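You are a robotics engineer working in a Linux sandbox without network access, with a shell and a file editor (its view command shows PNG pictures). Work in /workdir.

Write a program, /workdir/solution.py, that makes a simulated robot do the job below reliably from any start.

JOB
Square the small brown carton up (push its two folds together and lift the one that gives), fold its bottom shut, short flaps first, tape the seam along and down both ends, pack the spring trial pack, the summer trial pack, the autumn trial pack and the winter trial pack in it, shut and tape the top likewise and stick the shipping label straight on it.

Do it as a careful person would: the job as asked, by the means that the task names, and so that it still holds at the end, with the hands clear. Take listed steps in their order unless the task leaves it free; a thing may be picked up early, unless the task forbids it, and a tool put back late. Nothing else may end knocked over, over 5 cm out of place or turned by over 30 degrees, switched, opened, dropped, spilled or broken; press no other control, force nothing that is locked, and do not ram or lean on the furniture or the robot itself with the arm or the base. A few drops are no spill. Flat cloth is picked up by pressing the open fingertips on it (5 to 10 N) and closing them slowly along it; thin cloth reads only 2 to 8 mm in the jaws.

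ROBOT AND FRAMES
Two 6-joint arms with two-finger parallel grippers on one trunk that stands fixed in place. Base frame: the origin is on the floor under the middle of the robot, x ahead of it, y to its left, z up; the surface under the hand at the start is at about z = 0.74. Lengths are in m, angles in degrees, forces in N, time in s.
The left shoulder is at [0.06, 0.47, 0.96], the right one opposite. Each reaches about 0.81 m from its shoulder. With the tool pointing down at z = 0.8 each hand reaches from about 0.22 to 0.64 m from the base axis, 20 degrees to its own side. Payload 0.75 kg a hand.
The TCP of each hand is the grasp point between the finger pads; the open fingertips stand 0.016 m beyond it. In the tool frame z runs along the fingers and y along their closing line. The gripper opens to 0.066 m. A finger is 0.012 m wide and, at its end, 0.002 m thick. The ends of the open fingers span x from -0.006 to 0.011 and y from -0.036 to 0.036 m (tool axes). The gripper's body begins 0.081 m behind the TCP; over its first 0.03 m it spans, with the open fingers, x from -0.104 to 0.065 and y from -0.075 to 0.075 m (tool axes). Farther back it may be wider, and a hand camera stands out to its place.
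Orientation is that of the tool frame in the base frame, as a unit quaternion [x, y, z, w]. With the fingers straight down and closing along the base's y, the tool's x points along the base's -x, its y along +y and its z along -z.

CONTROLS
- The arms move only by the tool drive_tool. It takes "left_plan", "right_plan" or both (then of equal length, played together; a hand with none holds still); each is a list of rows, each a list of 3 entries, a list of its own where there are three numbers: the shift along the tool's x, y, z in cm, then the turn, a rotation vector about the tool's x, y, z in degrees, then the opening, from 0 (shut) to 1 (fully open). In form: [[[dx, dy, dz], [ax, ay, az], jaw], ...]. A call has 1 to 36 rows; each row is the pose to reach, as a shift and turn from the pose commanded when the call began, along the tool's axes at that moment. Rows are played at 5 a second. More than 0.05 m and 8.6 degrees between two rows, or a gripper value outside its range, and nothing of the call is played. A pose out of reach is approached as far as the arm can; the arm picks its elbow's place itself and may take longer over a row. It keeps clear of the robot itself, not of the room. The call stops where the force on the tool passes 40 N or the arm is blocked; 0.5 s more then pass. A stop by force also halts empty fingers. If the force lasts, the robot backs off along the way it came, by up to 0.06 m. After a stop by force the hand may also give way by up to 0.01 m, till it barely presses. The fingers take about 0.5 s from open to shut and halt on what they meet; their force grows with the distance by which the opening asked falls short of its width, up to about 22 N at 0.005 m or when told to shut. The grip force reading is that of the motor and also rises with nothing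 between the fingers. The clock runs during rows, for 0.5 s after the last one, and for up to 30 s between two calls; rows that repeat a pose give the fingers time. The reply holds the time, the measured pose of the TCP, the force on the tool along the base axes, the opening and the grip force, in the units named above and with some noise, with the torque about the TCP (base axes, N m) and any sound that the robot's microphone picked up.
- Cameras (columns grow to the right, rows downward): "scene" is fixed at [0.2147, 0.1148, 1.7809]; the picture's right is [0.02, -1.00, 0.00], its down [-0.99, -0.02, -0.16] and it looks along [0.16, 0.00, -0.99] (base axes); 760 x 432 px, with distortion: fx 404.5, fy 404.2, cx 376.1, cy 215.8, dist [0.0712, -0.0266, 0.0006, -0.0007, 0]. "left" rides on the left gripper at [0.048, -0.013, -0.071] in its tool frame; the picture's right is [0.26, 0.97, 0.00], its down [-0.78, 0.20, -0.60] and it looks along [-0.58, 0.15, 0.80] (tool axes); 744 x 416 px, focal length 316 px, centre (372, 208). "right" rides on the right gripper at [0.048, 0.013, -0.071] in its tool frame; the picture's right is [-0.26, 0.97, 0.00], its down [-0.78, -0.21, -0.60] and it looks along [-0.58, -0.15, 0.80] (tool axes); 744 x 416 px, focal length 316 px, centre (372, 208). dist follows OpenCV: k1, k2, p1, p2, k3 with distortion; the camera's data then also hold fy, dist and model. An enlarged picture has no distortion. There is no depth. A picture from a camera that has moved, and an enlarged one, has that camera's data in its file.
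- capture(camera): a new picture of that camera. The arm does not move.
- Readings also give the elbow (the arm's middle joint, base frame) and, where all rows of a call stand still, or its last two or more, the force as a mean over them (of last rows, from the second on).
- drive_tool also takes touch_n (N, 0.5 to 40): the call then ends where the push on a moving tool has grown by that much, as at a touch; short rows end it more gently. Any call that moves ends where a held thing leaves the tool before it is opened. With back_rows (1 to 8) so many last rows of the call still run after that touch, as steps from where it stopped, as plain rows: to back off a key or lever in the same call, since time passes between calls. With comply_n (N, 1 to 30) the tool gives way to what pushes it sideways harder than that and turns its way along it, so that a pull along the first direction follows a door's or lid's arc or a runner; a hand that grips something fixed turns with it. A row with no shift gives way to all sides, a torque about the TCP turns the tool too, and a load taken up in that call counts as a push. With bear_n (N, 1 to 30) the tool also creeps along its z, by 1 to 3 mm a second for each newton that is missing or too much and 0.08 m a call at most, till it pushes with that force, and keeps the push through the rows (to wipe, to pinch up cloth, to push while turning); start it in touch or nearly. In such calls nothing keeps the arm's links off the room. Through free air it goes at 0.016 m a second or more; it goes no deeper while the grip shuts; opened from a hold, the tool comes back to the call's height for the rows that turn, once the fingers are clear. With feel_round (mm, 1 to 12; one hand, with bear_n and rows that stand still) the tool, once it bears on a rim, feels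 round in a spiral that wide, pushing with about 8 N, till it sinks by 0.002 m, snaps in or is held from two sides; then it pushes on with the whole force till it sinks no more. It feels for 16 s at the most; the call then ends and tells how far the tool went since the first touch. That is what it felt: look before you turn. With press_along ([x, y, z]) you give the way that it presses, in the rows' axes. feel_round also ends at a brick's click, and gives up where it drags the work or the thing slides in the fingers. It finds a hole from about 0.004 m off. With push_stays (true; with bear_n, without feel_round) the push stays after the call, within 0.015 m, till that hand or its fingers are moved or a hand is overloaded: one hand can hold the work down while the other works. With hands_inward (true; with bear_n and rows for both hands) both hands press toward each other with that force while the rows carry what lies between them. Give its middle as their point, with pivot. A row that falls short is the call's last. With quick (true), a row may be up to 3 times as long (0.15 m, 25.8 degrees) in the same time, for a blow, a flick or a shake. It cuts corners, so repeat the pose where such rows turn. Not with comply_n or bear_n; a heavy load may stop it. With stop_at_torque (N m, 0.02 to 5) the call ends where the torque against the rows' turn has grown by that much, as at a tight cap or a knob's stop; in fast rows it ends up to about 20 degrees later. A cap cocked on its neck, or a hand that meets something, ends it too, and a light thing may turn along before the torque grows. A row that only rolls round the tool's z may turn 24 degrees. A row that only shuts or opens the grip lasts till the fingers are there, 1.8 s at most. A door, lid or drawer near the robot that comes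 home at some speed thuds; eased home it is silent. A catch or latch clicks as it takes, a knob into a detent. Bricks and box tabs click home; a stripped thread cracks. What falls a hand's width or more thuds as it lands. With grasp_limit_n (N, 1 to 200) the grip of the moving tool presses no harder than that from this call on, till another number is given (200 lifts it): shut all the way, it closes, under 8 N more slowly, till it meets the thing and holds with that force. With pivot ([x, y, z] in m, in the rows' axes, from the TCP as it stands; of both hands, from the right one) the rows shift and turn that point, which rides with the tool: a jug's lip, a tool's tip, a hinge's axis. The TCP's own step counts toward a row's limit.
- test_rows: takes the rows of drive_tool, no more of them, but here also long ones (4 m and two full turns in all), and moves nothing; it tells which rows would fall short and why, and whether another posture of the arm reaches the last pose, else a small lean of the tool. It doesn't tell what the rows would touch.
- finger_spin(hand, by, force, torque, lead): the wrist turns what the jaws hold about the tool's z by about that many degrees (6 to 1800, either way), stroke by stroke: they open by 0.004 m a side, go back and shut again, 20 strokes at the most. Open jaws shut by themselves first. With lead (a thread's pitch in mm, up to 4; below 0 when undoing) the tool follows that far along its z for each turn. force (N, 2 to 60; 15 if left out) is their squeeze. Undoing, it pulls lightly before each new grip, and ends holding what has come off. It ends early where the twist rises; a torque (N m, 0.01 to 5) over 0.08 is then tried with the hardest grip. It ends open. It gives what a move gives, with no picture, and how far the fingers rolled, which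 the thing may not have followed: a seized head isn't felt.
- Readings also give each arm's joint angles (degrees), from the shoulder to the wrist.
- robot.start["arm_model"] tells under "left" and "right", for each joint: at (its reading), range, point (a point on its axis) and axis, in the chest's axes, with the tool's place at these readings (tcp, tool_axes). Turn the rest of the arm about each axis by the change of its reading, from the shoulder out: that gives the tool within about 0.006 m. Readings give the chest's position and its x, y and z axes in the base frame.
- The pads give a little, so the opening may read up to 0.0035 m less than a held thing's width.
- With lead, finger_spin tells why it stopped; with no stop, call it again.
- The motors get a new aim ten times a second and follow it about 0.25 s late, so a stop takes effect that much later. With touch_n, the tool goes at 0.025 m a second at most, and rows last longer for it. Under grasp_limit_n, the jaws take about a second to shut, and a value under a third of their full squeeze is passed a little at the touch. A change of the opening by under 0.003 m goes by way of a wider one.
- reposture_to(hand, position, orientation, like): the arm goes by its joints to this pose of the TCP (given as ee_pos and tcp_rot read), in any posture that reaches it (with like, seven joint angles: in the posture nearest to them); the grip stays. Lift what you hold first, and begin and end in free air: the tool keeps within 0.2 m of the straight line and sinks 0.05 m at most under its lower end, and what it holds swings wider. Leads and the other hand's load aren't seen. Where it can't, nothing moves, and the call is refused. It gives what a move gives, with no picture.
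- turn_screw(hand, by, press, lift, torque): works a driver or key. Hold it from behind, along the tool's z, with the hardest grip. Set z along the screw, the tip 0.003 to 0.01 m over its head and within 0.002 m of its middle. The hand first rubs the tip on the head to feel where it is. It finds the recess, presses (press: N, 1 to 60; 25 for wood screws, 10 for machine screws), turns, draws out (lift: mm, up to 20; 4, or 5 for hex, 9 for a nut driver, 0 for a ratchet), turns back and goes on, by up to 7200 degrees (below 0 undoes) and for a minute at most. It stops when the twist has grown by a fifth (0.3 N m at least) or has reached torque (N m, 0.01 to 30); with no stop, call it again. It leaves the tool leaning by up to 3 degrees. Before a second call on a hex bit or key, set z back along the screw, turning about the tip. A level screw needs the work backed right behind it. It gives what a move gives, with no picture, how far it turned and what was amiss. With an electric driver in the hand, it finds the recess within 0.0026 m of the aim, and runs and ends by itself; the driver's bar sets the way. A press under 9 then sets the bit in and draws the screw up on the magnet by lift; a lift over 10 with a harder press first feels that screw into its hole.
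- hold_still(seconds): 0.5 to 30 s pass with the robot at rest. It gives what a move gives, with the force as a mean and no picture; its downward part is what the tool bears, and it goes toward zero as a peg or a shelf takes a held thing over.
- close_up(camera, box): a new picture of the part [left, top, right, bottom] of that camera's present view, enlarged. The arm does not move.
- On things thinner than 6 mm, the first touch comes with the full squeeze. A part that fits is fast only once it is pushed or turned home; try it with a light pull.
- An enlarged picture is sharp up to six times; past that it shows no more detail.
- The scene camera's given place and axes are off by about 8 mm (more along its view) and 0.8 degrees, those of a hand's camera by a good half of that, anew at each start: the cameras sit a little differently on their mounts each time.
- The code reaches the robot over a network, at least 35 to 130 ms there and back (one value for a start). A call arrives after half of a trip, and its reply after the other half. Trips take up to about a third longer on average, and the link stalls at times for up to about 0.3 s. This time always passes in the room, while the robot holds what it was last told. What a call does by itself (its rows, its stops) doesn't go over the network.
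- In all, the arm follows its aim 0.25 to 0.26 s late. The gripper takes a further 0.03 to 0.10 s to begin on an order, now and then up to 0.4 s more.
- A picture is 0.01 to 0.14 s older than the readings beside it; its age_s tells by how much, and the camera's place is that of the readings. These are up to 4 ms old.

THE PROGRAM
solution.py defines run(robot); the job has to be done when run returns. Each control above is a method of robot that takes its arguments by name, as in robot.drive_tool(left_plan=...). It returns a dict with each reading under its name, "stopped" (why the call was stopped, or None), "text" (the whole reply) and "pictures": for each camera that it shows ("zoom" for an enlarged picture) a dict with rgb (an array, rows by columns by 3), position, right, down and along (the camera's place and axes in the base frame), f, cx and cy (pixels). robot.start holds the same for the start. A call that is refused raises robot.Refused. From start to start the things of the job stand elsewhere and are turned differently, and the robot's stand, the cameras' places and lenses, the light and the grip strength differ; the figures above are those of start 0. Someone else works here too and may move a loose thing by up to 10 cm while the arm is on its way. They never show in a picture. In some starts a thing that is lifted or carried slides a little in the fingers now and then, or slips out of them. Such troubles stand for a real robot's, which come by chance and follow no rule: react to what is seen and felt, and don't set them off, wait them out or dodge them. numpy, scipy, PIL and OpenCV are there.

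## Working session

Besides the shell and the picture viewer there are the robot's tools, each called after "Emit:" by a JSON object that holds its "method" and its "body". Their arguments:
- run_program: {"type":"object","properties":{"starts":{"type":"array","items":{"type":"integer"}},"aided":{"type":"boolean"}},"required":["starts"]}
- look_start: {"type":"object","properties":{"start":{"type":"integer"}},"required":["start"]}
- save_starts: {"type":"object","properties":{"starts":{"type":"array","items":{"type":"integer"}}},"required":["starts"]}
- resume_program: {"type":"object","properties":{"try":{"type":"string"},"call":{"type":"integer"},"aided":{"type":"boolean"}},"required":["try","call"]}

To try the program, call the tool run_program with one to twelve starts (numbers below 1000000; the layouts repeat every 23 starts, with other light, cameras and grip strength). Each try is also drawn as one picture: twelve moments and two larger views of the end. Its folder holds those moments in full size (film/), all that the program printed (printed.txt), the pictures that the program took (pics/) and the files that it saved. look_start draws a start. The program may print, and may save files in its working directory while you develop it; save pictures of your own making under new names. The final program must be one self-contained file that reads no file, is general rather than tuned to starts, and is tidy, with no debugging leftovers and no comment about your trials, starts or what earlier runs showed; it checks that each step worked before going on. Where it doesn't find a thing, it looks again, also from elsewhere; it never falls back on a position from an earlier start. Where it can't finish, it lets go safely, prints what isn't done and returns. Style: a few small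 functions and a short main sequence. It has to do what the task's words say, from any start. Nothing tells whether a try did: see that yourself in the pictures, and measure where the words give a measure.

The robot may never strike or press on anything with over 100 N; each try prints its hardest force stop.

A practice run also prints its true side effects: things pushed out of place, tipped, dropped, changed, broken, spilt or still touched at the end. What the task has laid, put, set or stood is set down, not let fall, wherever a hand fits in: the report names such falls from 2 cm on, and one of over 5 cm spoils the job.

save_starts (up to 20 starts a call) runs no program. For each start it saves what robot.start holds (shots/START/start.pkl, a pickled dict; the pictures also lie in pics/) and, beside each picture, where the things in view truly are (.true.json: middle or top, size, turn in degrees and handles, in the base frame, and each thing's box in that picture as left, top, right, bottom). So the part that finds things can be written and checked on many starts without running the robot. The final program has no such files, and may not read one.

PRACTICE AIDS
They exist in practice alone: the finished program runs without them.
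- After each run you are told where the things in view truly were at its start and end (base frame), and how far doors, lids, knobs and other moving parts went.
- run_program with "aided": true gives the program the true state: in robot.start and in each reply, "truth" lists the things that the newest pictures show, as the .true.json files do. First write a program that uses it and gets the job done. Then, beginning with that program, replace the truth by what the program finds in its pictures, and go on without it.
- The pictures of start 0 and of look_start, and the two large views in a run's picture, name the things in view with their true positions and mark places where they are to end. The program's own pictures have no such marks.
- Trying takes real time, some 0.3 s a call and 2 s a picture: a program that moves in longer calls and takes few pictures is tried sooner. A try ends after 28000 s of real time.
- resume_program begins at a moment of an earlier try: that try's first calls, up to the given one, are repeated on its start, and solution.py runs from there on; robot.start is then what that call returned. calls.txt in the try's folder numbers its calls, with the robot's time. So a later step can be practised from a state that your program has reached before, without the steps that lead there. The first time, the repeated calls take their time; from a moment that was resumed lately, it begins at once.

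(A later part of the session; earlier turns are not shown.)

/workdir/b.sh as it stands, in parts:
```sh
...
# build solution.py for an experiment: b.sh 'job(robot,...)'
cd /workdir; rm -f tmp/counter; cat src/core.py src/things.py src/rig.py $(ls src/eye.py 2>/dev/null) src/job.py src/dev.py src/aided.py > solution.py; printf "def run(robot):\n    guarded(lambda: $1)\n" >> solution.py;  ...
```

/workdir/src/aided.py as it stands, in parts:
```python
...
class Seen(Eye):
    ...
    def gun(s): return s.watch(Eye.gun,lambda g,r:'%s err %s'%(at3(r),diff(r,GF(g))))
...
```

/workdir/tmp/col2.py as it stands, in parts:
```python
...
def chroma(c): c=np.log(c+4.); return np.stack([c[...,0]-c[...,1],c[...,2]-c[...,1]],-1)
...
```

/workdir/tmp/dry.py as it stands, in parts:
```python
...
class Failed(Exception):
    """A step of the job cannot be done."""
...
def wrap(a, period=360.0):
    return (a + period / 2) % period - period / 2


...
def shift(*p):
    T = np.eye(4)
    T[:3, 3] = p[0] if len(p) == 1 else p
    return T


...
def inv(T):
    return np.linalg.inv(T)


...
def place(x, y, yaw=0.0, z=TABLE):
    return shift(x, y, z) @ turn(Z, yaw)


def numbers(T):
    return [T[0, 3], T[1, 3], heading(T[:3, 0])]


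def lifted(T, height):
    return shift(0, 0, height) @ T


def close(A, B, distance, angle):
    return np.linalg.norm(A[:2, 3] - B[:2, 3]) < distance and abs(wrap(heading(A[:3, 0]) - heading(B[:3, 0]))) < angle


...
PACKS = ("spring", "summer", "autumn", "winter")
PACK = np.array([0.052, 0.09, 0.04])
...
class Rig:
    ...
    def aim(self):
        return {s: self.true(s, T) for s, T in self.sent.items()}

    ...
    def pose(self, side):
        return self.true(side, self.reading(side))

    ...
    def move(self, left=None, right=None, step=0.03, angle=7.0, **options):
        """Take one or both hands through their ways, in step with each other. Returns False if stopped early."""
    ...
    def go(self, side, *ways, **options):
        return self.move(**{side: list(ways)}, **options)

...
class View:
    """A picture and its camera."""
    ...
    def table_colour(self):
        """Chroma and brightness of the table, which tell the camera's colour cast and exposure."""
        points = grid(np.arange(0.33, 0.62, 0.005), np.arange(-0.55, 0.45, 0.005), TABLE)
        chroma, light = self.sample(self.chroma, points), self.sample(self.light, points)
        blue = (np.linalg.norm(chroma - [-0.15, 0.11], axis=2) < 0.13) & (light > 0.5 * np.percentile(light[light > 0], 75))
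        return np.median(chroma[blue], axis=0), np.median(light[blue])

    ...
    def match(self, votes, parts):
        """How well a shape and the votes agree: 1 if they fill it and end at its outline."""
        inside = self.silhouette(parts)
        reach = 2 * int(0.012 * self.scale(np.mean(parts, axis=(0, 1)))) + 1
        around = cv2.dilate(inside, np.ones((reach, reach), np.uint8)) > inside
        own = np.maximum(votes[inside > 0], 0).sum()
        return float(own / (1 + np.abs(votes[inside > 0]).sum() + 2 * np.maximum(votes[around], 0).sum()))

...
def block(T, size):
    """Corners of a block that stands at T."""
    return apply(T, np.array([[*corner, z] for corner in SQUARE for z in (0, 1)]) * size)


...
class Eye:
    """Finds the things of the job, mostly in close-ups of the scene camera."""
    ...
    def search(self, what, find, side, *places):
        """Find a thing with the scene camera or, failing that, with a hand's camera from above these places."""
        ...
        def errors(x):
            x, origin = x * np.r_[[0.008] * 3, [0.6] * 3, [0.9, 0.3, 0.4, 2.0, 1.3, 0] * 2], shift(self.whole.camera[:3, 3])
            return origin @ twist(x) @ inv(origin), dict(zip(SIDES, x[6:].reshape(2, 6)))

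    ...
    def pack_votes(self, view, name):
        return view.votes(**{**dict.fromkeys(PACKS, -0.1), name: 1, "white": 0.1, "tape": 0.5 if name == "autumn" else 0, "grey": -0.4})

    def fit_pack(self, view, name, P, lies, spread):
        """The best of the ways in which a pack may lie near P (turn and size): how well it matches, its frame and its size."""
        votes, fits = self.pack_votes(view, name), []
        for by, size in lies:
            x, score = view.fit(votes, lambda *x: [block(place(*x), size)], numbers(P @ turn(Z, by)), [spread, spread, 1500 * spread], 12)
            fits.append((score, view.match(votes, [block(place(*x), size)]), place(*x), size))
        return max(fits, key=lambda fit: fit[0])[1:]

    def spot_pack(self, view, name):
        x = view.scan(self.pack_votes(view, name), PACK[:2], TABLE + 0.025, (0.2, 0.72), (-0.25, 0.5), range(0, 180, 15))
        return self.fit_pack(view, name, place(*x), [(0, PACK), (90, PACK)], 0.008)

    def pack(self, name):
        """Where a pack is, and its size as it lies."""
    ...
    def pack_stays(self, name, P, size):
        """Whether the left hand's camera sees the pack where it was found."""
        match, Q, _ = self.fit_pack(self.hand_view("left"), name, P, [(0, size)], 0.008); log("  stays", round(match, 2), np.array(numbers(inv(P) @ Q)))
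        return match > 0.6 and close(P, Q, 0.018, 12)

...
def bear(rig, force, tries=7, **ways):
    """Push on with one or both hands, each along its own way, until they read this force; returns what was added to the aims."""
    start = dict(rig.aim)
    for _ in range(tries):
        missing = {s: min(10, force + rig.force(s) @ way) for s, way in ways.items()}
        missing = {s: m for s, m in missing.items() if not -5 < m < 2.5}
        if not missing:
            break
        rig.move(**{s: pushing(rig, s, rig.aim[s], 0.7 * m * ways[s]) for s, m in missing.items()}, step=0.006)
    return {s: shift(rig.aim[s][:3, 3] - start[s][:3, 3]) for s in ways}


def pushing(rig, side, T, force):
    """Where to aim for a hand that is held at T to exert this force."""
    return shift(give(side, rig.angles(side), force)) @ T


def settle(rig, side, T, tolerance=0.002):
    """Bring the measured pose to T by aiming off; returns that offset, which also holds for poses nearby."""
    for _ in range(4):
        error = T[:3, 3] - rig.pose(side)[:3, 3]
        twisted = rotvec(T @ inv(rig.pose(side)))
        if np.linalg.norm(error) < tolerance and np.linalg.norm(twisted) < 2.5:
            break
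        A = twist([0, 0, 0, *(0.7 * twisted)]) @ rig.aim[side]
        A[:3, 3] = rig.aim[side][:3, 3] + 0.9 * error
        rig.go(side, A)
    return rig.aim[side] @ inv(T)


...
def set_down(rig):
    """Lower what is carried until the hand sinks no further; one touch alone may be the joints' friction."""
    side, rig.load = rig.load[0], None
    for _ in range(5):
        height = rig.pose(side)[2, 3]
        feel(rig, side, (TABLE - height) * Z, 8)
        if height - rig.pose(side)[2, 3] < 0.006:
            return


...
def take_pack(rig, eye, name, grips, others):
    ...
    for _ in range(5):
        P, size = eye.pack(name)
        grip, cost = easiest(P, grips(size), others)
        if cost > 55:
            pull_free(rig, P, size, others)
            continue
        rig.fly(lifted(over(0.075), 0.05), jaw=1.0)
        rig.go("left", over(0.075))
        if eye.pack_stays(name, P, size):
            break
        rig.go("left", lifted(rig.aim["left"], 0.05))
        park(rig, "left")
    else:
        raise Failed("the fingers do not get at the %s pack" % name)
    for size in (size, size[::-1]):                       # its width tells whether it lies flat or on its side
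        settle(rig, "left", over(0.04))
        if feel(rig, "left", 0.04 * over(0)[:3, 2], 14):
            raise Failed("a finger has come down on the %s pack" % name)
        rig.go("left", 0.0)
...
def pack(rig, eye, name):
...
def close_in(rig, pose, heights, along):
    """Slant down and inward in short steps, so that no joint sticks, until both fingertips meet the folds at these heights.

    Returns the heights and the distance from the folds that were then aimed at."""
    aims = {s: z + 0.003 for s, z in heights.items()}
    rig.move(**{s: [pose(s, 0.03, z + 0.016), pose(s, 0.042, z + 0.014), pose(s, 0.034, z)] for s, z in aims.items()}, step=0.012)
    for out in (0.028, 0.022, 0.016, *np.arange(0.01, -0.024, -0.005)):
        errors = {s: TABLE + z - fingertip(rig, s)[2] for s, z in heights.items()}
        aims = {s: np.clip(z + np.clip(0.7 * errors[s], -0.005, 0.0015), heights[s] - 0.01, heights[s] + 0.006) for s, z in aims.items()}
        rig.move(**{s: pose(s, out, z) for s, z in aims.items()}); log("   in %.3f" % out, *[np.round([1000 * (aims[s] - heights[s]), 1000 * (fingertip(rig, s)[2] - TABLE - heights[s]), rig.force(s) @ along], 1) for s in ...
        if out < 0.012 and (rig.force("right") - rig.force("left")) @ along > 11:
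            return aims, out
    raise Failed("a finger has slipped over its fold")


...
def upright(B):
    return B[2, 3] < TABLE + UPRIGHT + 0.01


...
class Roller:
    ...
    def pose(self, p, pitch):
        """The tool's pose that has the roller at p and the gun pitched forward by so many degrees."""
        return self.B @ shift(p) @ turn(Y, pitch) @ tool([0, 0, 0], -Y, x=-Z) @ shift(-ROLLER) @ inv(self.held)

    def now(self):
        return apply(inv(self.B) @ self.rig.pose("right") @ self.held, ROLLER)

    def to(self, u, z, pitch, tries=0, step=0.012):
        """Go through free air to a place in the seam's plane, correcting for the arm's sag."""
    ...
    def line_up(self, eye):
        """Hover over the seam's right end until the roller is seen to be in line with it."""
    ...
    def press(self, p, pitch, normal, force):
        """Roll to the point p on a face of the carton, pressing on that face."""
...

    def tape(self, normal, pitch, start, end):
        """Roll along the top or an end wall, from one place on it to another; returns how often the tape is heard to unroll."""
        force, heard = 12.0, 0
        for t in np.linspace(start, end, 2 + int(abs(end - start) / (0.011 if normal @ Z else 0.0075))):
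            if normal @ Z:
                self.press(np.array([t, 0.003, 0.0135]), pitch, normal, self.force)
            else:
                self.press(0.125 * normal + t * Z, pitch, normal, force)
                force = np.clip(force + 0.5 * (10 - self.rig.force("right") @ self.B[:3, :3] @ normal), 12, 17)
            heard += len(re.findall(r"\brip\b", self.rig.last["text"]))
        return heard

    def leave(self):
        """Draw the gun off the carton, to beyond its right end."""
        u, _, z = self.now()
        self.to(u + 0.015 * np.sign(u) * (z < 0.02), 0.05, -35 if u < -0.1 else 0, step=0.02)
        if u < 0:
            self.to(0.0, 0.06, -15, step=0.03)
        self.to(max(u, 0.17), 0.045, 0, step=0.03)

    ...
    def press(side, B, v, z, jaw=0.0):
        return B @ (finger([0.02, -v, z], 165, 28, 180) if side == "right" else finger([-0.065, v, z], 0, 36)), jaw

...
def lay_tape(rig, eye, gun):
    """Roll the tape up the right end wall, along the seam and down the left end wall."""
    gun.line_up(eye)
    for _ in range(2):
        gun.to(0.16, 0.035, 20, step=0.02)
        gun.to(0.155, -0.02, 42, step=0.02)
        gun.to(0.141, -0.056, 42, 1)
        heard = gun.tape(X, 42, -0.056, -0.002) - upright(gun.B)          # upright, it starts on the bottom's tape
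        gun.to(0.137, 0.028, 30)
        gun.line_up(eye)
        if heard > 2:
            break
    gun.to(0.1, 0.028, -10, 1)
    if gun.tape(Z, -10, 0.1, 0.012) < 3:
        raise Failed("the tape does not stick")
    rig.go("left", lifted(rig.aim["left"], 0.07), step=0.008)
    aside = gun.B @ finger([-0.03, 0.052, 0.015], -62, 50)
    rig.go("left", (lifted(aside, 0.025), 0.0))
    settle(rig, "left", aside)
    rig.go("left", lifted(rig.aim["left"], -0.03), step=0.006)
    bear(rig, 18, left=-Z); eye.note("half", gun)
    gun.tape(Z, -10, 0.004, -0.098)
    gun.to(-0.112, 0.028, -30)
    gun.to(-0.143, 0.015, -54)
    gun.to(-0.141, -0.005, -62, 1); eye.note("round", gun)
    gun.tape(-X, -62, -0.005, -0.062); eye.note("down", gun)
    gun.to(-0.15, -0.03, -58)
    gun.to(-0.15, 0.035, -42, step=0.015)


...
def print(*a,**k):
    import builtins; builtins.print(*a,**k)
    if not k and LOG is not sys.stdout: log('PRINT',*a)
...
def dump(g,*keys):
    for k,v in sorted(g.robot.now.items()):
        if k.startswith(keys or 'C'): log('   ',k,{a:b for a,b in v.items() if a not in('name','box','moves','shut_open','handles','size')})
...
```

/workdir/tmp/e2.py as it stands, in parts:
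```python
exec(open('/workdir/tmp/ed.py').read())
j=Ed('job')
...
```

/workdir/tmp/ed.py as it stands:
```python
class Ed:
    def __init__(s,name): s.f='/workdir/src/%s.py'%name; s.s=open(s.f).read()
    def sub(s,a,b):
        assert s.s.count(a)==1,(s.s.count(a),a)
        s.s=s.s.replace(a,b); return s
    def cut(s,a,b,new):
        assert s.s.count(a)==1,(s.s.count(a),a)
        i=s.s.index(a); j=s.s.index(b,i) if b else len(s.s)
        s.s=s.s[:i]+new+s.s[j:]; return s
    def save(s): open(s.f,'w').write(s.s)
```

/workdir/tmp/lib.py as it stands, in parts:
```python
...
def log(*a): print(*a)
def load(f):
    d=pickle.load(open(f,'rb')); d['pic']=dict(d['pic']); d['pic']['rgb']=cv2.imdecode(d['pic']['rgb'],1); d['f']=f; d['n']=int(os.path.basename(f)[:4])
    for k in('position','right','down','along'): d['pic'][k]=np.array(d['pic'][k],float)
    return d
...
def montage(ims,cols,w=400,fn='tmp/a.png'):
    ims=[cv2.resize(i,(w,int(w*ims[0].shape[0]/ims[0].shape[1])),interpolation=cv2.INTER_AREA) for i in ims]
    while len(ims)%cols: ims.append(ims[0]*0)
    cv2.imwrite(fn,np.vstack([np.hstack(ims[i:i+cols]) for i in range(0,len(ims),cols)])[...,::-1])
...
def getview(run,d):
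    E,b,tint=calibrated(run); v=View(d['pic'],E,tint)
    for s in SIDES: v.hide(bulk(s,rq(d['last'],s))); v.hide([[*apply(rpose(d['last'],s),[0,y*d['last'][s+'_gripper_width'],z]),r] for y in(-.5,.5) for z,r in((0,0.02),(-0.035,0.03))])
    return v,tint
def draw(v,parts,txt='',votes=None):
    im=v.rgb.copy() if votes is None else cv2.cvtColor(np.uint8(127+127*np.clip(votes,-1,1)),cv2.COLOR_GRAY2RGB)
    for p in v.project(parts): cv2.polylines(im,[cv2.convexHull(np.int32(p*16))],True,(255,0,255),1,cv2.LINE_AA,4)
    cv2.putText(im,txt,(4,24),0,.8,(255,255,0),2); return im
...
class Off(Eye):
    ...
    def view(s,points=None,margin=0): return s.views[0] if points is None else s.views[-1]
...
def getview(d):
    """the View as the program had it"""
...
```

```bash
cd /workdir; cat tmp/lib.py tmp/v2.py; ls runs/099_start272/data | head -70 | tr '\n' ' '; grep -n "stays" runs/09[6-9]*/log.txt | awk '{print $3}' | sort | uniq -c | tr '\n' ' '
```

```text
import sys,os,glob,pickle,json
os.chdir('/workdir')
exec(''.join(open('src/%s.py'%n).read() for n in ('core','things','rig','eye','job') if os.path.exists('src/%s.py'%n)))
np.set_printoptions(precision=4, suppress=True, linewidth=200)
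def log(*a): print(*a)
def load(f):
    d=pickle.load(open(f,'rb')); d['pic']=dict(d['pic']); d['pic']['rgb']=cv2.imdecode(d['pic']['rgb'],1); d['f']=f; d['n']=int(os.path.basename(f)[:4])
    for k in('position','right','down','along'): d['pic'][k]=np.array(d['pic'][k],float)
    return d
def files(run,pat='*'): return sorted(glob.glob('runs/%s/data/*%s*.pkl'%(run,pat)))
def proj(pic,P,E=np.eye(4)):
    """E: correction applied to the points (true base -> the camera's nominal world)"""
    d=apply(E,P)-pic['position']
    x=d@pic['right']/(d@pic['along']); y=d@pic['down']/(d@pic['along'])
    if 'dist' in pic:
        k1,k2,p1,p2,k3=pic['dist']; r2=x*x+y*y; s=1+k1*r2+k2*r2*r2+k3*r2**3
        x,y=x*s+2*p1*x*y+p2*(r2+2*x*x),y*s+p1*(r2+2*y*y)+2*p2*x*y
    return np.stack([pic['cx']+pic['f']*x,pic['cy']+pic.get('fy',pic['f'])*y],-1)
def rpose(last,s):
    T=shift(last[s+'_ee_pos']); T[:3,:3]=Rotation.from_quat(last[s+'_tcp_rot']).as_matrix(); return T
def rq(last,s): return np.delete(np.array(last[s+'_joint angles'],float),2)
CUBE=np.array([[a,b,c] for a in(-.5,.5) for b in(-.5,.5) for c in(-.5,.5)])
def corr(v,c): return shift(c)@twist(v)@shift(-c)
def truecam(run,verbose=False):
    fn='runs/%s/truecam.npy'%run
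    if os.path.exists(fn) and not verbose: return np.load(fn)
    obs=[]; k=run.split('start')[1]
    pic=json.load(open('shots/%s/pics/000_scene.json'%k))
    for a in('position','right','down','along'): pic[a]=np.array(pic[a],float)
    for t in json.load(open('shots/%s/pics/000_scene.true.json'%k))['things']:
        if 'box' in t and len(t.get('size',''))==3 and t.get('tilt',0)<=2 and t['name'] not in('red tape gun','leaflet'):
            obs.append((pic,apply(place(*t['centre'][:2],t['yaw'],t['centre'][2]),CUBE*t['size']),np.array(t['box'],float),t['name']))
    c=obs[0][0]['position']
    def res(v):
        E=corr(v,c); r=[]
        for pic,P,b,n in obs:
            uv=proj(pic,P,E); e=(np.r_[uv.min(0),uv.max(0)]-b)/pic['f']*1000*np.linalg.norm(P[0]-c)
            e[(b<=1)|(b>=np.array([757,429,757,429]))]=0; r.append(e)
        return np.r_[np.concatenate(r),v[:3]/0.008,v[3:]/0.6]
    s=least_squares(res,np.zeros(6),loss='cauchy',f_scale=1.5,x_scale=[.01,.01,.01,1,1,1])
    if verbose: print(run,len(obs),s.x,'med',np.median(np.abs(s.fun)).round(2),'shift at table',(1000*(apply(corr(s.x,c),[0.38,0,0.85])-[0.38,0,0.85])).round(1),'cam',c)
    if verbose>1: print(np.c_[s.fun[:-6].reshape(-1,4).round(1)],[o[3] for o in obs])
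    np.save(fn,corr(s.x,c)); return corr(s.x,c)
def montage(ims,cols,w=400,fn='tmp/a.png'):
    ims=[cv2.resize(i,(w,int(w*ims[0].shape[0]/ims[0].shape[1])),interpolation=cv2.INTER_AREA) for i in ims]
    while len(ims)%cols: ims.append(ims[0]*0)
    cv2.imwrite(fn,np.vstack([np.hstack(ims[i:i+cols]) for i in range(0,len(ims),cols)])[...,::-1])
def shot(k):
    d=pickle.load(open('shots/%s/start.pkl'%k,'rb')); pic=dict(d['pictures']['scene'])
    for a in('position','right','down','along'): pic[a]=np.array(pic[a],float)
    T={t['name'].replace('small brown carton','C').strip():t for t in json.load(open('shots/%s/pics/000_scene.true.json'%k))['things']}
    return d,pic,T
SHOTS=sorted(int(os.path.basename(p)) for p in glob.glob('shots/*'))
def calibrated(run):
    fn='runs/%s/cal.pkl'%run
    if os.path.exists(fn): return pickle.load(open(fn,'rb'))
    O=[]
    for f in files(run,'calleft')+files(run,'calright'):
        d=load(f); s=d['tag'][3:]; T=rpose(d['last'],s); v=View(d['pic'],tint=(0,1)); o=v.camera[:3,3]
        if np.linalg.norm(np.cross(unit(T[:3,3]-o),T[:3,2]))<0.5: continue
        p,sc=v.wedge(apply(T,finger_shape(0)),0.035); p=p+v.project(apply(T,TIP*Z))
        if sc>0.62: O.append((s,rq(d['last'],s),T,v,p))
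    def res(x):
        E=inv(corr(x[:6],o)); r=[(v.project(apply(E@biased(s,T,x[6:12] if s=='left' else x[12:],q),TIP*Z))-p)/v.scale(T[:3,3])*2000 for s,q,T,v,p in O]
        return np.r_[np.ravel(r),x[:3]/0.007,x[3:6]/0.55,x[6:]/np.tile([.85,.3,.4,1.5,1.3,1.5],2)]
    s=least_squares(res,np.zeros(18),loss='soft_l1',x_scale=np.r_[[.01]*3,[1]*15]); print(run,len(O),'rms',np.sqrt(np.mean(s.fun[:-18]**2)).round(2),'max',np.abs(s.fun[:-18]).max().round(1),(s.x[:3]*1000).round(0),s.x[3:].round(1))
    E=corr(s.x[:6],o); r=(E,{'left':s.x[6:12],'right':s.x[12:]},View(load(files(run,'cal0')[0])['pic'],E).table_colour()); pickle.dump(r,open(fn,'wb')); return r
def getview(run,d):
    E,b,tint=calibrated(run); v=View(d['pic'],E,tint)
    for s in SIDES: v.hide(bulk(s,rq(d['last'],s))); v.hide([[*apply(rpose(d['last'],s),[0,y*d['last'][s+'_gripper_width'],z]),r] for y in(-.5,.5) for z,r in((0,0.02),(-0.035,0.03))])
    return v,tint
def draw(v,parts,txt='',votes=None):
    im=v.rgb.copy() if votes is None else cv2.cvtColor(np.uint8(127+127*np.clip(votes,-1,1)),cv2.COLOR_GRAY2RGB)
    for p in v.project(parts): cv2.polylines(im,[cv2.convexHull(np.int32(p*16))],True,(255,0,255),1,cv2.LINE_AA,4)
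    cv2.putText(im,txt,(4,24),0,.8,(255,255,0),2); return im
RUNS=[r[5:] for r in sorted(glob.glob('runs/086_*'))]
class Off(Eye):
    def __init__(s,views,tint): s.views=list(views); s.tint=tint; s.packed=set()
    def view(s,points=None,margin=0): return s.views[0] if points is None else s.views[-1]
    def hand_view(s,side): return s.views[-1]
def twall(t):
    for k in('C left wall','C right wall'):
        if k in t: return t[k]['now']
    if 'C back wall' in t: return 180-t['C back wall']['now']
def tC(t):
    if 'C' in t: c=t['C']; return place(*c['centre'][:2],c['yaw'])
    c=t['C inside']; return place(*c['top'][:2],c['yaw'])@shift(0,0.045,0)
def tB(t):
    if 'C' in t:
        c=t['C']; up=c['centre'][2]>0.83; a=twall(t) or 90
        return place(c['centre'][0],c['centre'][1],c['yaw'],0.917 if up else 0.845)@shift(0.075*cosd(a),0.0768*sind(a) if up else -0.0768*sind(a),0)
    t=t['C inside']; return place(t['top'][0],t['top'][1],t['yaw'],0.917 if t['top'][2]>0.88 else 0.845)
def tflaps(d):
    up=tB(d['now'])[2,3]>0.88; w='bottom' if up else 'top'
    return [round(d['truth'].get('C %s %s flap'%(n,w),{}).get('now',0)) for n in ('front' if up else 'back','right','back' if up else 'front','left')]
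def getview(d):
    """the View as the program had it"""
    e=d['eye']; cam=d['camera']
    if cam=='scene':
        v=View(d['pic'],e['error'],e['tints']['scene'])
        for s in SIDES:
            T=biased(s,rpose(d['last'],s),d['bias'][s],rq(d['last'],s))
            v.hide(bulk(s,rq(d['last'],s))); v.hide([[*apply(T,[0,y*d['last'][s+'_gripper_width'],z]),0.02-z/3] for y in(-.5,.5) for z in(0,-0.035)])
    else:
        R=rpose(d['last'],cam); v=View(d['pic'],biased(cam,R,d['bias'][cam],rq(d['last'],cam))@inv(R),e['tints'].get(cam)); v.hidden[:]=1
    return v
exec(open('/workdir/tmp/lib.py').read())
def new(self):
    points = grid(np.arange(0.33, 0.62, 0.005), np.arange(-0.55, 0.45, 0.005), TABLE)
    chroma, light = self.sample(self.chroma, points), self.sample(self.light, points)
    lit = light > 0.5 * np.percentile(light[light > 0], 75)
    counts, reds, blues = np.histogram2d(*chroma[lit].T, bins=50, range=[[-0.4, 0.1], [-0.15, 0.35]])
    i, j = np.unravel_index((cv2.GaussianBlur(counts, (0, 0), 2) * np.exp(5 * (blues[:-1] - reds[:-1, None]))).argmax(), counts.shape)
    blue = lit & (np.linalg.norm(chroma - [reds[i], blues[j]], axis=2) < 0.09)
    return np.median(chroma[blue], axis=0), np.median(light[blue]), blue.sum()/lit.sum()
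rows=[]; seen=set()
for k in SHOTS:
    d,pic,T=shot(k); v=View(pic); rows.append((str(k),'scene',v))
for r in sorted(glob.glob('runs/09[5-9]_*')):
    st=r.split('start')[1]
    if st in seen: continue
    seen.add(st)
    for f in glob.glob(r+'/data/*trim_wrist_[lr]*'):
        d=load(f); rows.append((st,d['camera'],View(d['pic'])))
    f=glob.glob(r+'/data/*find_edge_scene*')
    if f: rows.append((st,'scene',View(load(f[0])['pic'])))
A=[]
for k,c,v in rows:
    a=v.tint; b=new(v); A.append([*b[0],b[2]])
    if np.linalg.norm(a[0]-b[0])>0.02 or abs(a[1]/b[1]-1)>0.1: print(k,c,a[0].round(2),round(a[1]),b[0].round(2),round(b[1]),round(b[2],2))
A=np.array(A); print(len(A),np.percentile(A,[0,1,10,50,90,99,100],axis=0).round(2).T)
ims=[]
for k,c,v in rows:
    if (k,c) in (('274','right'),('267','left'),('272','left'),('272','scene'),('17','scene'),('234','right')):
        v.tint=new(v)[:2]; ims+=[v.rgb.copy(),np.dstack([np.uint8(127+127*np.clip(v.votes(**BROWN),-1,1))]*3)]
montage(ims,4,380)
0004_show_zoom.pkl 0006_show_zoom.pkl 0008_show_zoom.pkl 0010_show_zoom.pkl 0012_show_zoom.pkl 0014_show_zoom.pkl 0016_show_zoom.pkl 0018_show_zoom.pkl 0020_show_zoom.pkl 0024_show_zoom.pkl 0026_show_zoom.pkl 0028_show_zoom.pkl 0030_show_zoom.pkl 0032_show_zoom.pkl 0034_show_zoom.pkl 0036_show_zoom.pkl 0038_show_zoom.pkl 0040_show_zoom.pkl 0042_find_edge_scene.pkl 0043_find_tube_scene.pkl 0044_tube_zoom.pkl 0046_trim_wrist_left.pkl 0048_tube_zoom.pkl 0050_trim_wrist_right.pkl 0052_pack_scene.pkl 0053_pack_zoom.pkl 0054_obstacles_scene.pkl 0055_pack_scene.pkl 0056_pack_zoom.pkl 0057_obstacles_scene.pkl 0058_pack_scene.pkl 0059_pack_zoom.pkl 0062_pack_stays_left.pkl 0065_pack_scene.pkl 0066_pack_zoom.pkl 0069_pack_stays_left.pkl 0072_pack_scene.pkl 0073_pack_zoom.pkl 0076_pack_stays_left.pkl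 0079_pack_scene.pkl 0080_pack_zoom.pkl 0083_pack_stays_left.pkl 0086_pack_scene.pkl 0087_pack_zoom.pkl 0090_pack_stays_left.pkl 0099_pack_scene.pkl 0100_pack_zoom.pkl 0101_obstacles_scene.pkl 0102_pack_scene.pkl 0103_pack_zoom.pkl 0106_pack_stays_left.pkl 0109_pack_scene.pkl 0110_pack_zoom.pkl 0113_pack_stays_left.pkl 0116_pack_scene.pkl 0117_pack_zoom.pkl 0120_pack_stays_left.pkl 0123_pack_scene.pkl 0124_pack_zoom.pkl 0127_pack_stays_left.pkl 0130_pack_scene.pkl 0131_pack_zoom.pkl 0134_pack_stays_left.pkl 0143_pack_scene.pkl 0144_pack_zoom.pkl 0145_obstacles_scene.pkl 0146_pack_scene.pkl 0147_pack_zoom.pkl 0150_pack_stays_left.pkl 0153_pack_scene.pkl       1 0.64       2 0.65       6 0.67       3 0.68       5 0.69       1 0.7       4 0.71       3 0.72       3 0.73       6 0.74       2 0.75       3 0.76       4 0.77       5 0.78       4 0.79       7 0.8       7 0.81       6 0.82       6 0.83       6 0.84      12 0.85      11 0.86      12 0.87      10 0.88      11 0.89      19 0.9       8 0.91      18 0.92      23 0.93      27 0.94      65 0.95      18 0.96       9 0.97      15 0.98       2 0.99 
```

```bash
cd /workdir; cp -r src tmp/src_099; python3 - <<'E'
exec(open('/workdir/tmp/ed.py').read())
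Ed('eye').sub('''        blue = (np.linalg.norm(chroma - [-0.15, 0.11], axis=2) < 0.13) & (light > 0.5 * np.percentile(light[light > 0], 75))
''','''        lit = light > 0.5 * np.percentile(light[light > 0], 75)
        counts, reds, blues = np.histogram2d(*chroma[lit].T, bins=50, range=[[-0.4, 0.1], [-0.15, 0.35]])
        common = cv2.GaussianBlur(counts, (0, 0), 2) * np.exp(5 * (blues[:-1] - reds[:-1, None]))      # the table is bluer than the arms
        i, j = np.unravel_index(common.argmax(), common.shape)
        blue = lit & (np.linalg.norm(chroma - [reds[i], blues[j]], axis=2) < 0.09)
''').save()
E
cat > tmp/p5.py <<'E'
exec(open('/workdir/tmp/lib.py').read())
import multiprocessing as mp
cv2.setNumThreads(0)
def filled(votes):
    own=np.uint8(votes>0.5); whole=np.zeros_like(own)
    for c in cv2.findContours(own,cv2.RETR_EXTERNAL,cv2.CHAIN_APPROX_SIMPLE)[0]:
        cv2.fillConvexPoly(whole,cv2.convexHull(c),1)
    return whole>own
class E0(Eye):
    def __init__(s): pass
class E1(E0):
    def pack_votes(s,view,name):
        v=E0.pack_votes(s,view,name); return np.where(filled(v),np.maximum(v,0.5),v)
jobs=[]
for r in sorted(glob.glob('runs/09[6-9]_*')):
    last=None
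    for l in open(r+'/log.txt'):
        m=re.match(r'  pack #(\d+) (\w+) (\S+) (\S+) (\S+)',l)
        if m: last=m
        elif l.startswith('  stays') and last:
            fs=[f for f in sorted(glob.glob(r+'/data/*pack_stays_left*')) if int(os.path.basename(f)[:4])>int(last.group(1))]
            if fs and int(os.path.basename(fs[0])[:4])<int(last.group(1))+8: jobs.append((r,fs[0],last.group(2),[float(x) for x in last.groups()[2:]]))
            last=None
        elif l.startswith('  gun'): last=None
tints={}
def tint(r,cam):
    f=glob.glob(r+'/data/*trim_wrist_left*' if cam=='left' else r+'/data/*find_edge_scene*')[0]; return View(load(f)['pic']).tint
def work(j):
    r,f,name,p=j; d=load(f); v=getview(d); v.tint=tint(r,'left'); P=place(*p); out=[]
    t=d['truth'].get(name+' trial pack'); Tr=place(*t['centre'][:2],t['yaw']) if t else P
    for e in (E0(),E1()):
        m,Q,_=e.fit_pack(v,name,P,[(0,PACK)],0.008); n=numbers(inv(Tr if t else P)@Q); out.append([m,1000*n[0],1000*n[1],wrap(n[2],180)])
    return j,out,bool(t)
if __name__=='__main__':
    R=mp.Pool(8).map(work,jobs); pickle.dump(R,open('tmp/p5.pkl','wb'))
    A=np.array([o for _,o,_ in R]); print(len(A))
    for k in (0,1): print(np.percentile(A[:,k,0],[0,5,50]),np.percentile(np.hypot(A[:,k,1],A[:,k,2]),[50,90,95,98,100]),np.percentile(np.abs(A[:,k,3]),[50,95,100]))
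    for j,o,t in R:
        if max(np.hypot(*o[0][1:3]),np.hypot(*o[1][1:3]))>13 or min(o[0][0],o[1][0])<0.68: print(j[1][5:32],j[2],t,np.round(o[0],2),np.round(o[1],2))
E
nproc; time python3 tmp/p5.py 2>&1 | cut -c1-160 | tail -70
```

```text
2
244
[0.6108 0.7021 0.9131] [ 6.5239 22.8068 35.422  37.2534 37.4384] [ 0.6601  4.5902 17.2157]
[0.7229 0.8339 0.976 ] [ 6.3613 12.934  35.4386 37.1063 37.9589] [ 0.6044  4.0109 15.6361]
096_start230/data/0056_pack spring True [ 0.98 -1.87 14.11 -0.35] [ 0.99 -1.84 14.19 -0.16]
096_start230/data/0076_pack summer True [  0.94   1.55 -13.02  -1.12] [  0.99   1.51 -13.56  -0.72]
096_start230/data/0429_pack spring True [ 0.98 -3.54 12.53 -0.6 ] [ 0.99 -3.53 12.27 -0.8 ]
096_start230/data/0473_pack autumn True [ 0.96 -0.05 13.09  0.29] [ 0.99  0.35 12.44 -0.52]
096_start230/data/0495_pack winter True [  0.84   5.32 -12.3   -1.24] [  0.96   5.91 -11.5    0.52]
096_start230/data/0515_pack winter True [  0.85   4.93 -12.06  -0.74] [  0.99   5.05 -11.91  -0.75]
096_start242/data/0097_pack winter True [ 0.67  5.44  1.45 -1.53] [ 0.81  5.02  1.86 -0.05]
096_start242/data/0112_pack winter True [ 0.68  5.57  1.95 -2.03] [0.82 4.74 1.97 0.8 ]
098_start261/data/0085_pack winter True [  0.76  -1.1  -14.02  -0.57] [  0.88  -1.19 -14.     0.04]
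098_start263/data/0068_pack winter True [ 0.65  2.71 -7.94 -2.83] [0.72 0.4  1.8  3.35]
098_start263/data/0425_pack winter True [ 0.61 -1.96  1.29 -2.84] [ 0.75 -5.19  1.11  0.11]
098_start264/data/0536_pack winter True [  0.74   7.91 -12.84   0.27] [  0.98   7.9  -10.73   0.22]
099_start268/data/0084_pack winter False [ 0.71  0.9  25.59  8.07] [0.86 2.17 8.84 4.19]
099_start268/data/0091_pack winter False [ 0.71  1.39 25.49  7.86] [0.85 2.4  9.32 4.8 ]
099_start268/data/0098_pack winter False [ 0.69  2.25 23.09  7.01] [0.85 2.62 9.4  3.1 ]
099_start268/data/0105_pack winter False [ 0.69  2.93 21.69  6.74] [0.86 3.34 9.29 4.27]
099_start268/data/0112_pack winter False [ 0.69  1.75 18.6   7.67] [0.85 2.41 9.39 5.99]
099_start268/data/0128_pack winter False [ 0.69  1.55 26.12  8.62] [ 0.83  3.28 10.23  6.46]
099_start268/data/0623_pack winter False [ 0.7   1.94 25.01  7.88] [ 0.87  3.25 10.16  2.84]
099_start272/data/0062_pack summer False [ 0.95 -0.14 37.22  0.48] [ 0.98 -0.09 37.96  1.73]
099_start272/data/0069_pack summer False [ 0.95  0.84 34.84 -1.49] [ 0.99  0.81 34.73 -1.35]
099_start272/data/0076_pack summer False [ 0.95  0.56 36.7  -1.76] [ 0.99  0.86 36.33 -1.77]
099_start272/data/0083_pack summer False [ 0.95  0.53 37.36 -0.72] [ 0.99  0.37 37.1   0.01]
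099_start272/data/0090_pack summer False [ 0.95  0.3  37.44 -1.2 ] [ 0.99  0.3  37.44 -1.2 ]
099_start272/data/0106_pack summer False [ 0.95  0.   37.25  0.17] [ 0.99 -0.16 37.65 -0.14]
099_start272/data/0113_pack summer False [ 0.95  0.32 35.42 -1.35] [ 0.99  0.32 35.42 -1.35]
099_start272/data/0120_pack summer False [ 0.95  0.15 36.15 -0.14] [ 0.99  0.06 36.1  -0.66]
099_start272/data/0127_pack summer False [ 0.95  0.59 35.25  0.32] [ 0.99  0.9  35.38 -0.4 ]
099_start272/data/0134_pack summer False [ 0.95  1.08 35.84  0.06] [ 0.99  1.   35.41  0.01]
099_start272/data/0150_pack summer False [ 0.95  0.   37.25  0.17] [ 0.99  0.21 37.69 -0.33]
099_start272/data/0157_pack summer False [ 0.95  0.08 35.42 -0.71] [ 0.99  0.31 35.43 -1.51]
099_start272/data/0164_pack summer False [ 0.95 -0.22 34.54 -0.43] [ 0.99  0.   34.69 -0.62]
099_start272/data/0171_pack summer False [ 0.95  0.   37.25  0.17] [ 0.99  0.07 36.95 -0.09]
099_start272/data/0178_pack summer False [ 0.95 -0.06 37.39  0.31] [ 0.99 -0.43 37.15  0.95]
099_start272/data/0194_pack summer False [ 0.95  0.48 35.33  0.23] [ 0.99  0.39 35.44  1.35]
099_start272/data/0201_pack summer False [ 0.95  0.   37.25  0.17] [ 0.99  0.07 36.95 -0.09]
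099_start272/data/0208_pack summer False [ 0.95  0.32 35.42 -1.35] [ 0.99  0.14 35.6   0.05]
099_start272/data/0215_pack summer False [ 0.95 -0.14 35.3  -0.21] [ 0.99  0.   34.69 -0.62]
099_start272/data/0222_pack summer False [ 0.95 -0.42 36.25  0.21] [ 0.99  0.24 36.59 -0.67]
099_start274/data/0068_pack winter False [ 0.67 -4.95  3.67  0.3 ] [ 0.83 -5.34  3.45 -0.48]
099_start274/data/0085_pack winter False [ 0.65 -5.79  3.05 -0.38] [ 0.83 -6.14  2.82 -0.04]
real	0m43.627s
user	1m19.834s
sys	0m5.400s
```

```bash
cd /workdir; cat > tmp/p6.py <<'E'
exec(open('/workdir/tmp/p5.py').read().split("jobs=[]")[0])
jobs=[]
for r in sorted(glob.glob('runs/09[68]_*'))+['runs/099_start272','runs/099_start268','runs/099_start274']:
    seen=set()
    for l in open(r+'/log.txt'):
        m=re.match(r'  pack #(\d+) (\w+) (\S+) (\S+) (\S+)',l)
        if m and (m.group(2),m.group(3)[:4]) not in seen:
            n=int(m.group(1)); seen.add((m.group(2),m.group(3)[:4]))
            a,b=(glob.glob(r+'/data/%04d_pack_%s.pkl'%x) for x in ((n-1,'scene'),(n,'zoom')))
            if a and b: jobs.append((r,a[0],b[0],m.group(2),[float(x) for x in m.groups()[2:]]))
def work(j):
    r,a,b,name,p=j; d=load(b); va,vb=getview(load(a)),getview(d); va.tint=vb.tint=View(load(glob.glob(r+'/data/*find_edge_scene*')[0])['pic']).tint; out=[]
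    t=d['truth'].get(name+' trial pack'); Tr=place(*t['centre'][:2],t['yaw']) if t else place(*p)
    for e in (E0(),E1()):
        m0,P,_=e.spot_pack(va,name); n0=numbers(inv(Tr)@P)
        m,Q,_=e.fit_pack(vb,name,P,[(0,PACK)],0.005); n=numbers(inv(Tr)@Q); out.append([m,1000*n[0],1000*n[1],wrap(n[2],180),m0,1000*np.hypot(*n0[:2])])
    return j,out,bool(t)
if __name__=='__main__':
    R=mp.Pool(2).map(work,jobs)
    A=np.array([o for _,o,t in R if t]); print(len(A))
    for k in (0,1): print(np.percentile(A[:,k,0],[0,5,50]),np.percentile(np.hypot(A[:,k,1],A[:,k,2]),[50,90,95,98,100]),np.percentile(np.abs(A[:,k,3]),[50,95,100]),np.percentile(A[:,k,4],[0,5,50]))
    for j,o,t in R:
        if max(np.hypot(*o[0][1:3]),np.hypot(*o[1][1:3]))>7 or min(o[0][0],o[1][0])<0.75: print(j[1][5:32],j[3],t,np.round(o[0],2),np.round(o[1],2))
E
time python3 tmp/p6.py 2>&1 | cut -c1-180 | tail -40
```

```text
145
[0.     0.8038 0.9042] [  4.3642   8.6179  10.0842  13.0217 307.9949] [ 0.448   1.7255 83.8293] [0.5019 0.5752 0.7368]
[0.6488 0.9547 0.979 ] [ 4.3679  8.0421  9.8192 10.4589 29.3215] [ 0.4734  1.3951 85.4231] [0.6012 0.6886 0.8022]
096_start236/data/0517_pack winter True [  0.56  20.93 -29.72  67.99   0.5   44.37] [ 0.98  2.03 -1.61  0.32  0.76  5.62]
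096_start238/data/0052_pack spring True [ 0.93 -0.36 -9.25  0.67  0.77 14.62] [ 0.99 -0.51 -9.26  0.82  0.8  14.77]
096_start238/data/0055_pack summer True [0.92 1.18 7.68 1.14 0.8  9.  ] [0.99 1.23 7.68 1.15 0.81 9.  ]
096_start238/data/0058_pack autumn True [ 0.91  7.76 -2.78  0.54  0.7   9.85] [ 0.99  7.78 -2.64  0.08  0.76  9.85]
096_start238/data/0076_pack winter True [ 0.85  1.14 -8.99  0.42  0.64  8.8 ] [ 0.98  1.12 -8.88  0.3   0.77  9.96]
096_start242/data/0072_pack autumn True [ 0.91 -4.2  -5.89  0.06  0.74  8.66] [ 0.98 -4.2  -5.89  0.06  0.8   8.66]
096_start243/data/0053_pack spring True [ 0.95 -6.85 -2.82  0.43  0.83  9.83] [ 0.98 -6.92 -2.64  0.31  0.91  8.3 ]
096_start244/data/0052_pack spring True [ 0.92 -0.38 -7.48  0.36  0.8   9.36] [ 0.97 -0.41 -7.55 -0.19  0.89  9.74]
096_start244/data/0074_pack autumn True [ 0.9   1.41 -9.8   0.19  0.73 12.2 ] [ 0.98  1.41 -9.8   0.19  0.81 12.2 ]
096_start244/data/0077_pack winter True [ 0.84 -5.8  -6.97  0.77  0.61 10.83] [ 0.98 -5.95 -7.12  0.5   0.84  9.24]
096_start246/data/0500_pack autumn True [  0.91 -10.25   0.03  -1.76   0.82   4.62] [  0.93 -10.58   0.03  -1.34   0.85   4.62]
096_start252/data/0052_pack spring True [ 0.93 -8.8  -5.08 -0.07  0.75 13.48] [ 0.98 -8.98 -5.13 -0.15  0.77 13.58]
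096_start252/data/0055_pack summer True [ 0.9   4.09  8.84  0.13  0.61 12.59] [ 0.99  4.12  8.54 -0.38  0.64 12.59]
096_start252/data/0073_pack autumn True [ 0.88 -9.94  0.66  0.45  0.59 12.81] [  0.97 -10.09   0.79   0.39   0.6   12.81]
096_start252/data/0076_pack winter True [ 0.8  10.6  -0.85 -0.07  0.5  13.95] [ 0.98 10.46 -0.96 -0.14  0.6  13.26]
096_start252/data/0455_pack summer True [ 0.89  2.23  9.86 -0.19  0.65 11.05] [ 0.98  2.42 10.17 -0.09  0.67 11.05]
096_start252/data/0472_pack summer True [ 0.89  2.06 10.02 -0.16  0.66 12.3 ] [ 0.98  2.12 10.    0.24  0.68 12.3 ]
098_start253/data/0095_pack winter True [ 0.8   5.8   4.06 -0.47  0.57  5.36] [ 0.96  5.72  3.81 -1.44  0.79  6.6 ]
098_start258/data/0073_pack autumn True [ 0.89  4.75 -6.21  0.78  0.68  8.41] [ 0.97  4.73 -6.18  1.05  0.82  8.29]
098_start258/data/0393_pack summer True [0.9  5.15 7.06 1.02 0.75 8.98] [0.98 5.12 7.2  0.65 0.82 8.98]
098_start258/data/0438_pack winter True [ 0.82 -4.39 -7.21  0.83  0.62  8.54] [ 0.97 -4.47 -7.05  0.76  0.79  9.23]
098_start259/data/0478_pack winter True [  0.62  20.45 -22.66  83.83   0.51  40.21] [  0.65  20.07 -21.37  85.42   0.63  39.89]
098_start263/data/0421_pack winter True [ 0.85 -5.97 -4.27  1.58  0.6   9.88] [ 0.99 -5.88 -4.09  1.59  0.81  7.27]
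098_start264/data/0078_pack winter True [   0.   -292.67  -95.95  -37.77    0.51  308.15] [ 0.99 -5.14  2.29 -0.84  0.76  5.39]
098_start264/data/0491_pack summer True [ 0.92 -5.23 -5.64 -0.51  0.83  7.55] [ 0.99 -5.24 -5.47 -0.71  0.94  7.55]
099_start272/data/0055_pack summer False [ 0.91 -0.33 35.05  0.08  0.8  36.67] [ 0.99 -0.34 35.41 -0.06  0.81 37.16]
099_start274/data/0446_pack winter False [  0.63 -14.99  -1.22  60.16   0.56  20.8 ] [ 0.96 -0.27  0.24 -1.14  0.79  8.43]
real	1m51.304s
user	3m31.730s
sys	0m6.094s
```

```bash
cd /workdir; python3 - <<'E'
exec(open('/workdir/tmp/ed.py').read())
Ed('eye').sub('''        return view.votes(**{**dict.fromkeys(PACKS, -0.1), name: 1, "white": 0.1, "tape": 0.5 if name == "autumn" else 0, "grey": -0.4})
''','''        """Votes for a pack's colour and for the print that this colour surrounds."""
        votes = view.votes(**{**dict.fromkeys(PACKS, -0.1), name: 1, "white": 0.1, "tape": 0.5 if name == "autumn" else 0, "grey": -0.4})
        least = np.full_like(votes, -1)
        for patch in cv2.findContours(np.uint8(votes > 0.5), cv2.RETR_EXTERNAL, cv2.CHAIN_APPROX_SIMPLE)[0]:
            cv2.fillConvexPoly(least, cv2.convexHull(patch), 0.5)
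        return np.maximum(votes, least)
''').save()
e=Ed('job')
e.sub('''    for _ in range(5):
        P, size = eye.pack(name)
        grip, cost''','''    doubted = place(0, 0)
    for _ in range(5):
        P, size = eye.pack(name)
        grip, cost''')
e.sub('''        if eye.pack_stays(name, P, size):
            break
''','''        if eye.pack_stays(name, P, size) or close(P, doubted, 0.004, 3):
            break
        doubted = P
''')
e.sub('''        rig.move(**{s: pushing(rig, s, rig.aim[s], 0.7 * m * ways[s]) for s, m in missing.items()}, step=0.006)
''','''        rig.move(**{s: reined(rig, s, pushing(rig, s, rig.aim[s], 0.7 * m * ways[s])) for s, m in missing.items()}, step=0.006)
''')
e.sub('''def settle(rig, side, T, tolerance''','''def reined(rig, side, T):
    """The aim T, but not so far from the hand that the robot takes the arm for blocked."""
    lead = T[:3, 3] - rig.pose(side)[:3, 3]
    return shift(lead * min(0, 0.069 / np.linalg.norm(lead) - 1)) @ T


def settle(rig, side, T, tolerance''')
e.sub('''np.clip(0.7 * errors[s], -0.005, 0.0015), heights[s] - 0.01, heights[s] + 0.006)''','''np.clip(0.7 * errors[s], -0.005, 0.0015), heights[s] - 0.01, heights[s] + 0.009)''')
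e.save()
E
cat tmp/ed.py; python3 - <<'E'
exec(open('/workdir/tmp/lib.py').read())
r='runs/098_start259'
va,vb=getview(load(r+'/data/0478_pack_scene.pkl')),getview(load(r+'/data/0479_pack_zoom.pkl'))
e=Eye.__new__(Eye)
m,P,s=e.spot_pack(va,'winter'); print(m,numbers(P))
f=e.fit_pack(vb,'winter',P,[(0,PACK)],0.005); print(f[0],numbers(f[1]))
f=e.fit_pack(vb,'winter',f[1],[(0,PACK),(90,PACK)],0.008); print(f[0],numbers(f[1]))
montage([draw(vb,[block(f[1],PACK)]),draw(vb,[block(f[1],PACK)],votes=e.pack_votes(vb,'winter'))],2,500)
E
grep -n "#479" -A3 runs/098_start259/log.txt
```

```text
class Ed:
    def __init__(s,name): s.f='/workdir/src/%s.py'%name; s.s=open(s.f).read()
    def sub(s,a,b):
        assert s.s.count(a)==1,(s.s.count(a),a)
        s.s=s.s.replace(a,b); return s
    def cut(s,a,b,new):
        assert s.s.count(a)==1,(s.s.count(a),a)
        i=s.s.index(a); j=s.s.index(b,i) if b else len(s.s)
        s.s=s.s[:i]+new+s.s[j:]; return s
    def save(s): open(s.f,'w').write(s.s)
0.6911400556564331 [np.float64(0.33549743742843563), np.float64(0.4426610503241594), 92.60970508792529]
0.9769893884658813 [np.float64(0.33239573902214303), np.float64(0.438887938555301), 90.11035308257959]
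0.9736456274986267 [np.float64(0.33225946189945726), np.float64(0.4385733517816598), 90.03976493978577]
204:  pack #479 winter 0.332 0.439 90  err (2 1 -0.2) tilt 0 m0.83 1.3s
205-  stays 0.79 [-0.0013  0.0084  1.547 ]
206-  inside winter 0.0031079999999999997
207-  in_carton #496 winter True at [-0.054  0.019 -0.038] tilt 0 m0.83 0.1s
```

View /workdir/tmp/a.png

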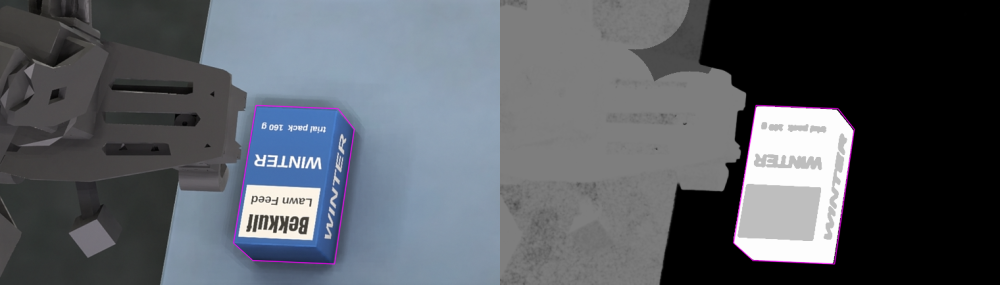

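```bash
cd /workdir; python3 - <<'E'
import glob,pickle,re,numpy as np
out={}
for r in sorted(glob.glob('runs/09[5-9]_*')):
    t=open(r+'/log.txt').read(); m=re.search(r'held_gun #(\d+)',t)
    if m:
        l=pickle.load(open(r+'/ck/%s.pkl'%m.group(1),'rb'))[0]['last']; out[r.split('start')[1]]=l['right_finger_force']
print(sorted(out.items(),key=lambda a:a[1]))
E
ls -d runs/094*; ls runs | awk -F_ '{print $1"_"$2}' | sort | uniq -d | head; ls runs | grep -c "_.*_"
```

```text
[('242', 19.8), ('270', 20.3), ('255', 20.9), ('274', 21.7), ('241', 23.8), ('273', 23.9), ('262', 25.2), ('263', 26.1), ('269', 26.7), ('258', 27.6), ('264', 28.0), ('259', 28.4), ('230', 28.5), ('237', 28.9), ('256', 29.8), ('268', 30.6), ('247', 30.8), ('234', 30.9), ('271', 30.9), ('246', 32.7), ('235', 32.8), ('231', 32.9), ('257', 32.9), ('265', 32.9), ('244', 33.0), ('261', 33.0), ('232', 33.1), ('233', 33.1), ('252', 33.1), ('254', 33.1), ('260', 33.1), ('238', 33.2), ('253', 33.2), ('266', 33.2), ('239', 33.3), ('236', 33.4)]
runs/094_start1
runs/094_start16
runs/094_start21
0
```

```bash
cd /workdir; python3 - <<'E'
exec(open('/workdir/tmp/ed.py').read())
e=Ed('job')
e.cut('''    def tape(self, normal, pitch, start, end):''','''    def leave(self):''','''    def rips(self):
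        return len(re.findall(r"\\brip\\b", self.rig.last["text"]))

    def tape_top(self, start, end):
        """Roll along the seam; returns how often the tape is heard to unroll."""
        heard = 0
        for u in np.linspace(start, end, 2 + int((start - end) / 0.011)):
            self.press(np.array([u, 0.003, 0.0135]), -10, Z, self.force)
            heard += self.rips()
        return heard

    def tape_wall(self, normal, pitch, heights, forces, give, aside=0.0):
        """Roll along an end wall with a first force, then a second one, but less where the gun gives way too far."""
        force, heard = forces[0], 0
        for z in np.linspace(*heights, 9):
            self.press(0.125 * normal + [0, aside, z], pitch, normal, force)
            force = np.clip(min(force, forces[1]) + 300 * (give - 0.125 + self.now() @ normal), 0.65 * forces[1], forces[1])
            heard += self.rips()
        return heard

''')
e.cut('''    gun.line_up(eye)
    for _ in range(2):''','''    rig.go("left", lifted(rig.aim["left"], 0.07), step=0.008)''','''    gun.line_up(eye)
    for aside in (0.003, 0.011, -0.004):
        gun.to(0.16, 0.035, 15, step=0.02)
        gun.to(0.155, -0.02, 30, step=0.02)
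        gun.to(0.141, -0.056, 30, 1)
        heard = gun.tape_wall(X, 30, (-0.056, -0.002), (11, 8.5), 0.013, aside)
        gun.to(0.137, 0.028, 22)
        gun.line_up(eye)
        if heard > 1 + upright(gun.B):                    # upright, it starts on the bottom's tape
            break
    gun.to(0.1, 0.028, -10, 1)
    if gun.tape_top(0.1, 0.012) < 3:
        raise Failed("the tape does not stick")
''')
e.sub("gun.tape(Z, -10, 0.004, -0.098)","gun.tape_top(0.004, -0.098)")
e.sub("gun.tape(-X, -62, -0.005, -0.062)","gun.tape_wall(-X, -62, (-0.005, -0.062), *LEFT)")
e.save()
E
cat > src/exp.py <<'E'
LEFT=((11,12),0.02) if int(re.findall(r'\d+',os.getcwd()+'0 0')[-2][:-1] or 0)%2 else ((12,12),0.06)
log('LEFT',LEFT,os.getcwd())
E
sed -i 's#src/dev.py src/aided.py >#src/dev.py src/aided.py $(ls src/exp.py 2>/dev/null) >#' b.sh; cat b.sh | tail -1; mkdir -p tmp/runs/x_start255 && cd tmp/runs/x_start255 && python3 -c "
import re,os
print(int(re.findall(r'\d+',os.getcwd()+'0 0')[-2][:-1] or 0))"; cd /workdir; ./b.sh 'job(robot,notes=3,stop=9)'; python3 -c "import solution"
```

```text
cd /workdir; rm -f tmp/counter; cat src/core.py src/things.py src/rig.py $(ls src/eye.py 2>/dev/null) src/job.py src/dev.py src/aided.py $(ls src/exp.py 2>/dev/null) > solution.py; printf "def run(robot):\n    guarded(lambda: $1)\n" >> solution.py; python3 -m py_compile solution.py && date
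255
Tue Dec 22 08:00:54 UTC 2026
LEFT ((12, 12), 0.06) /workdir
```

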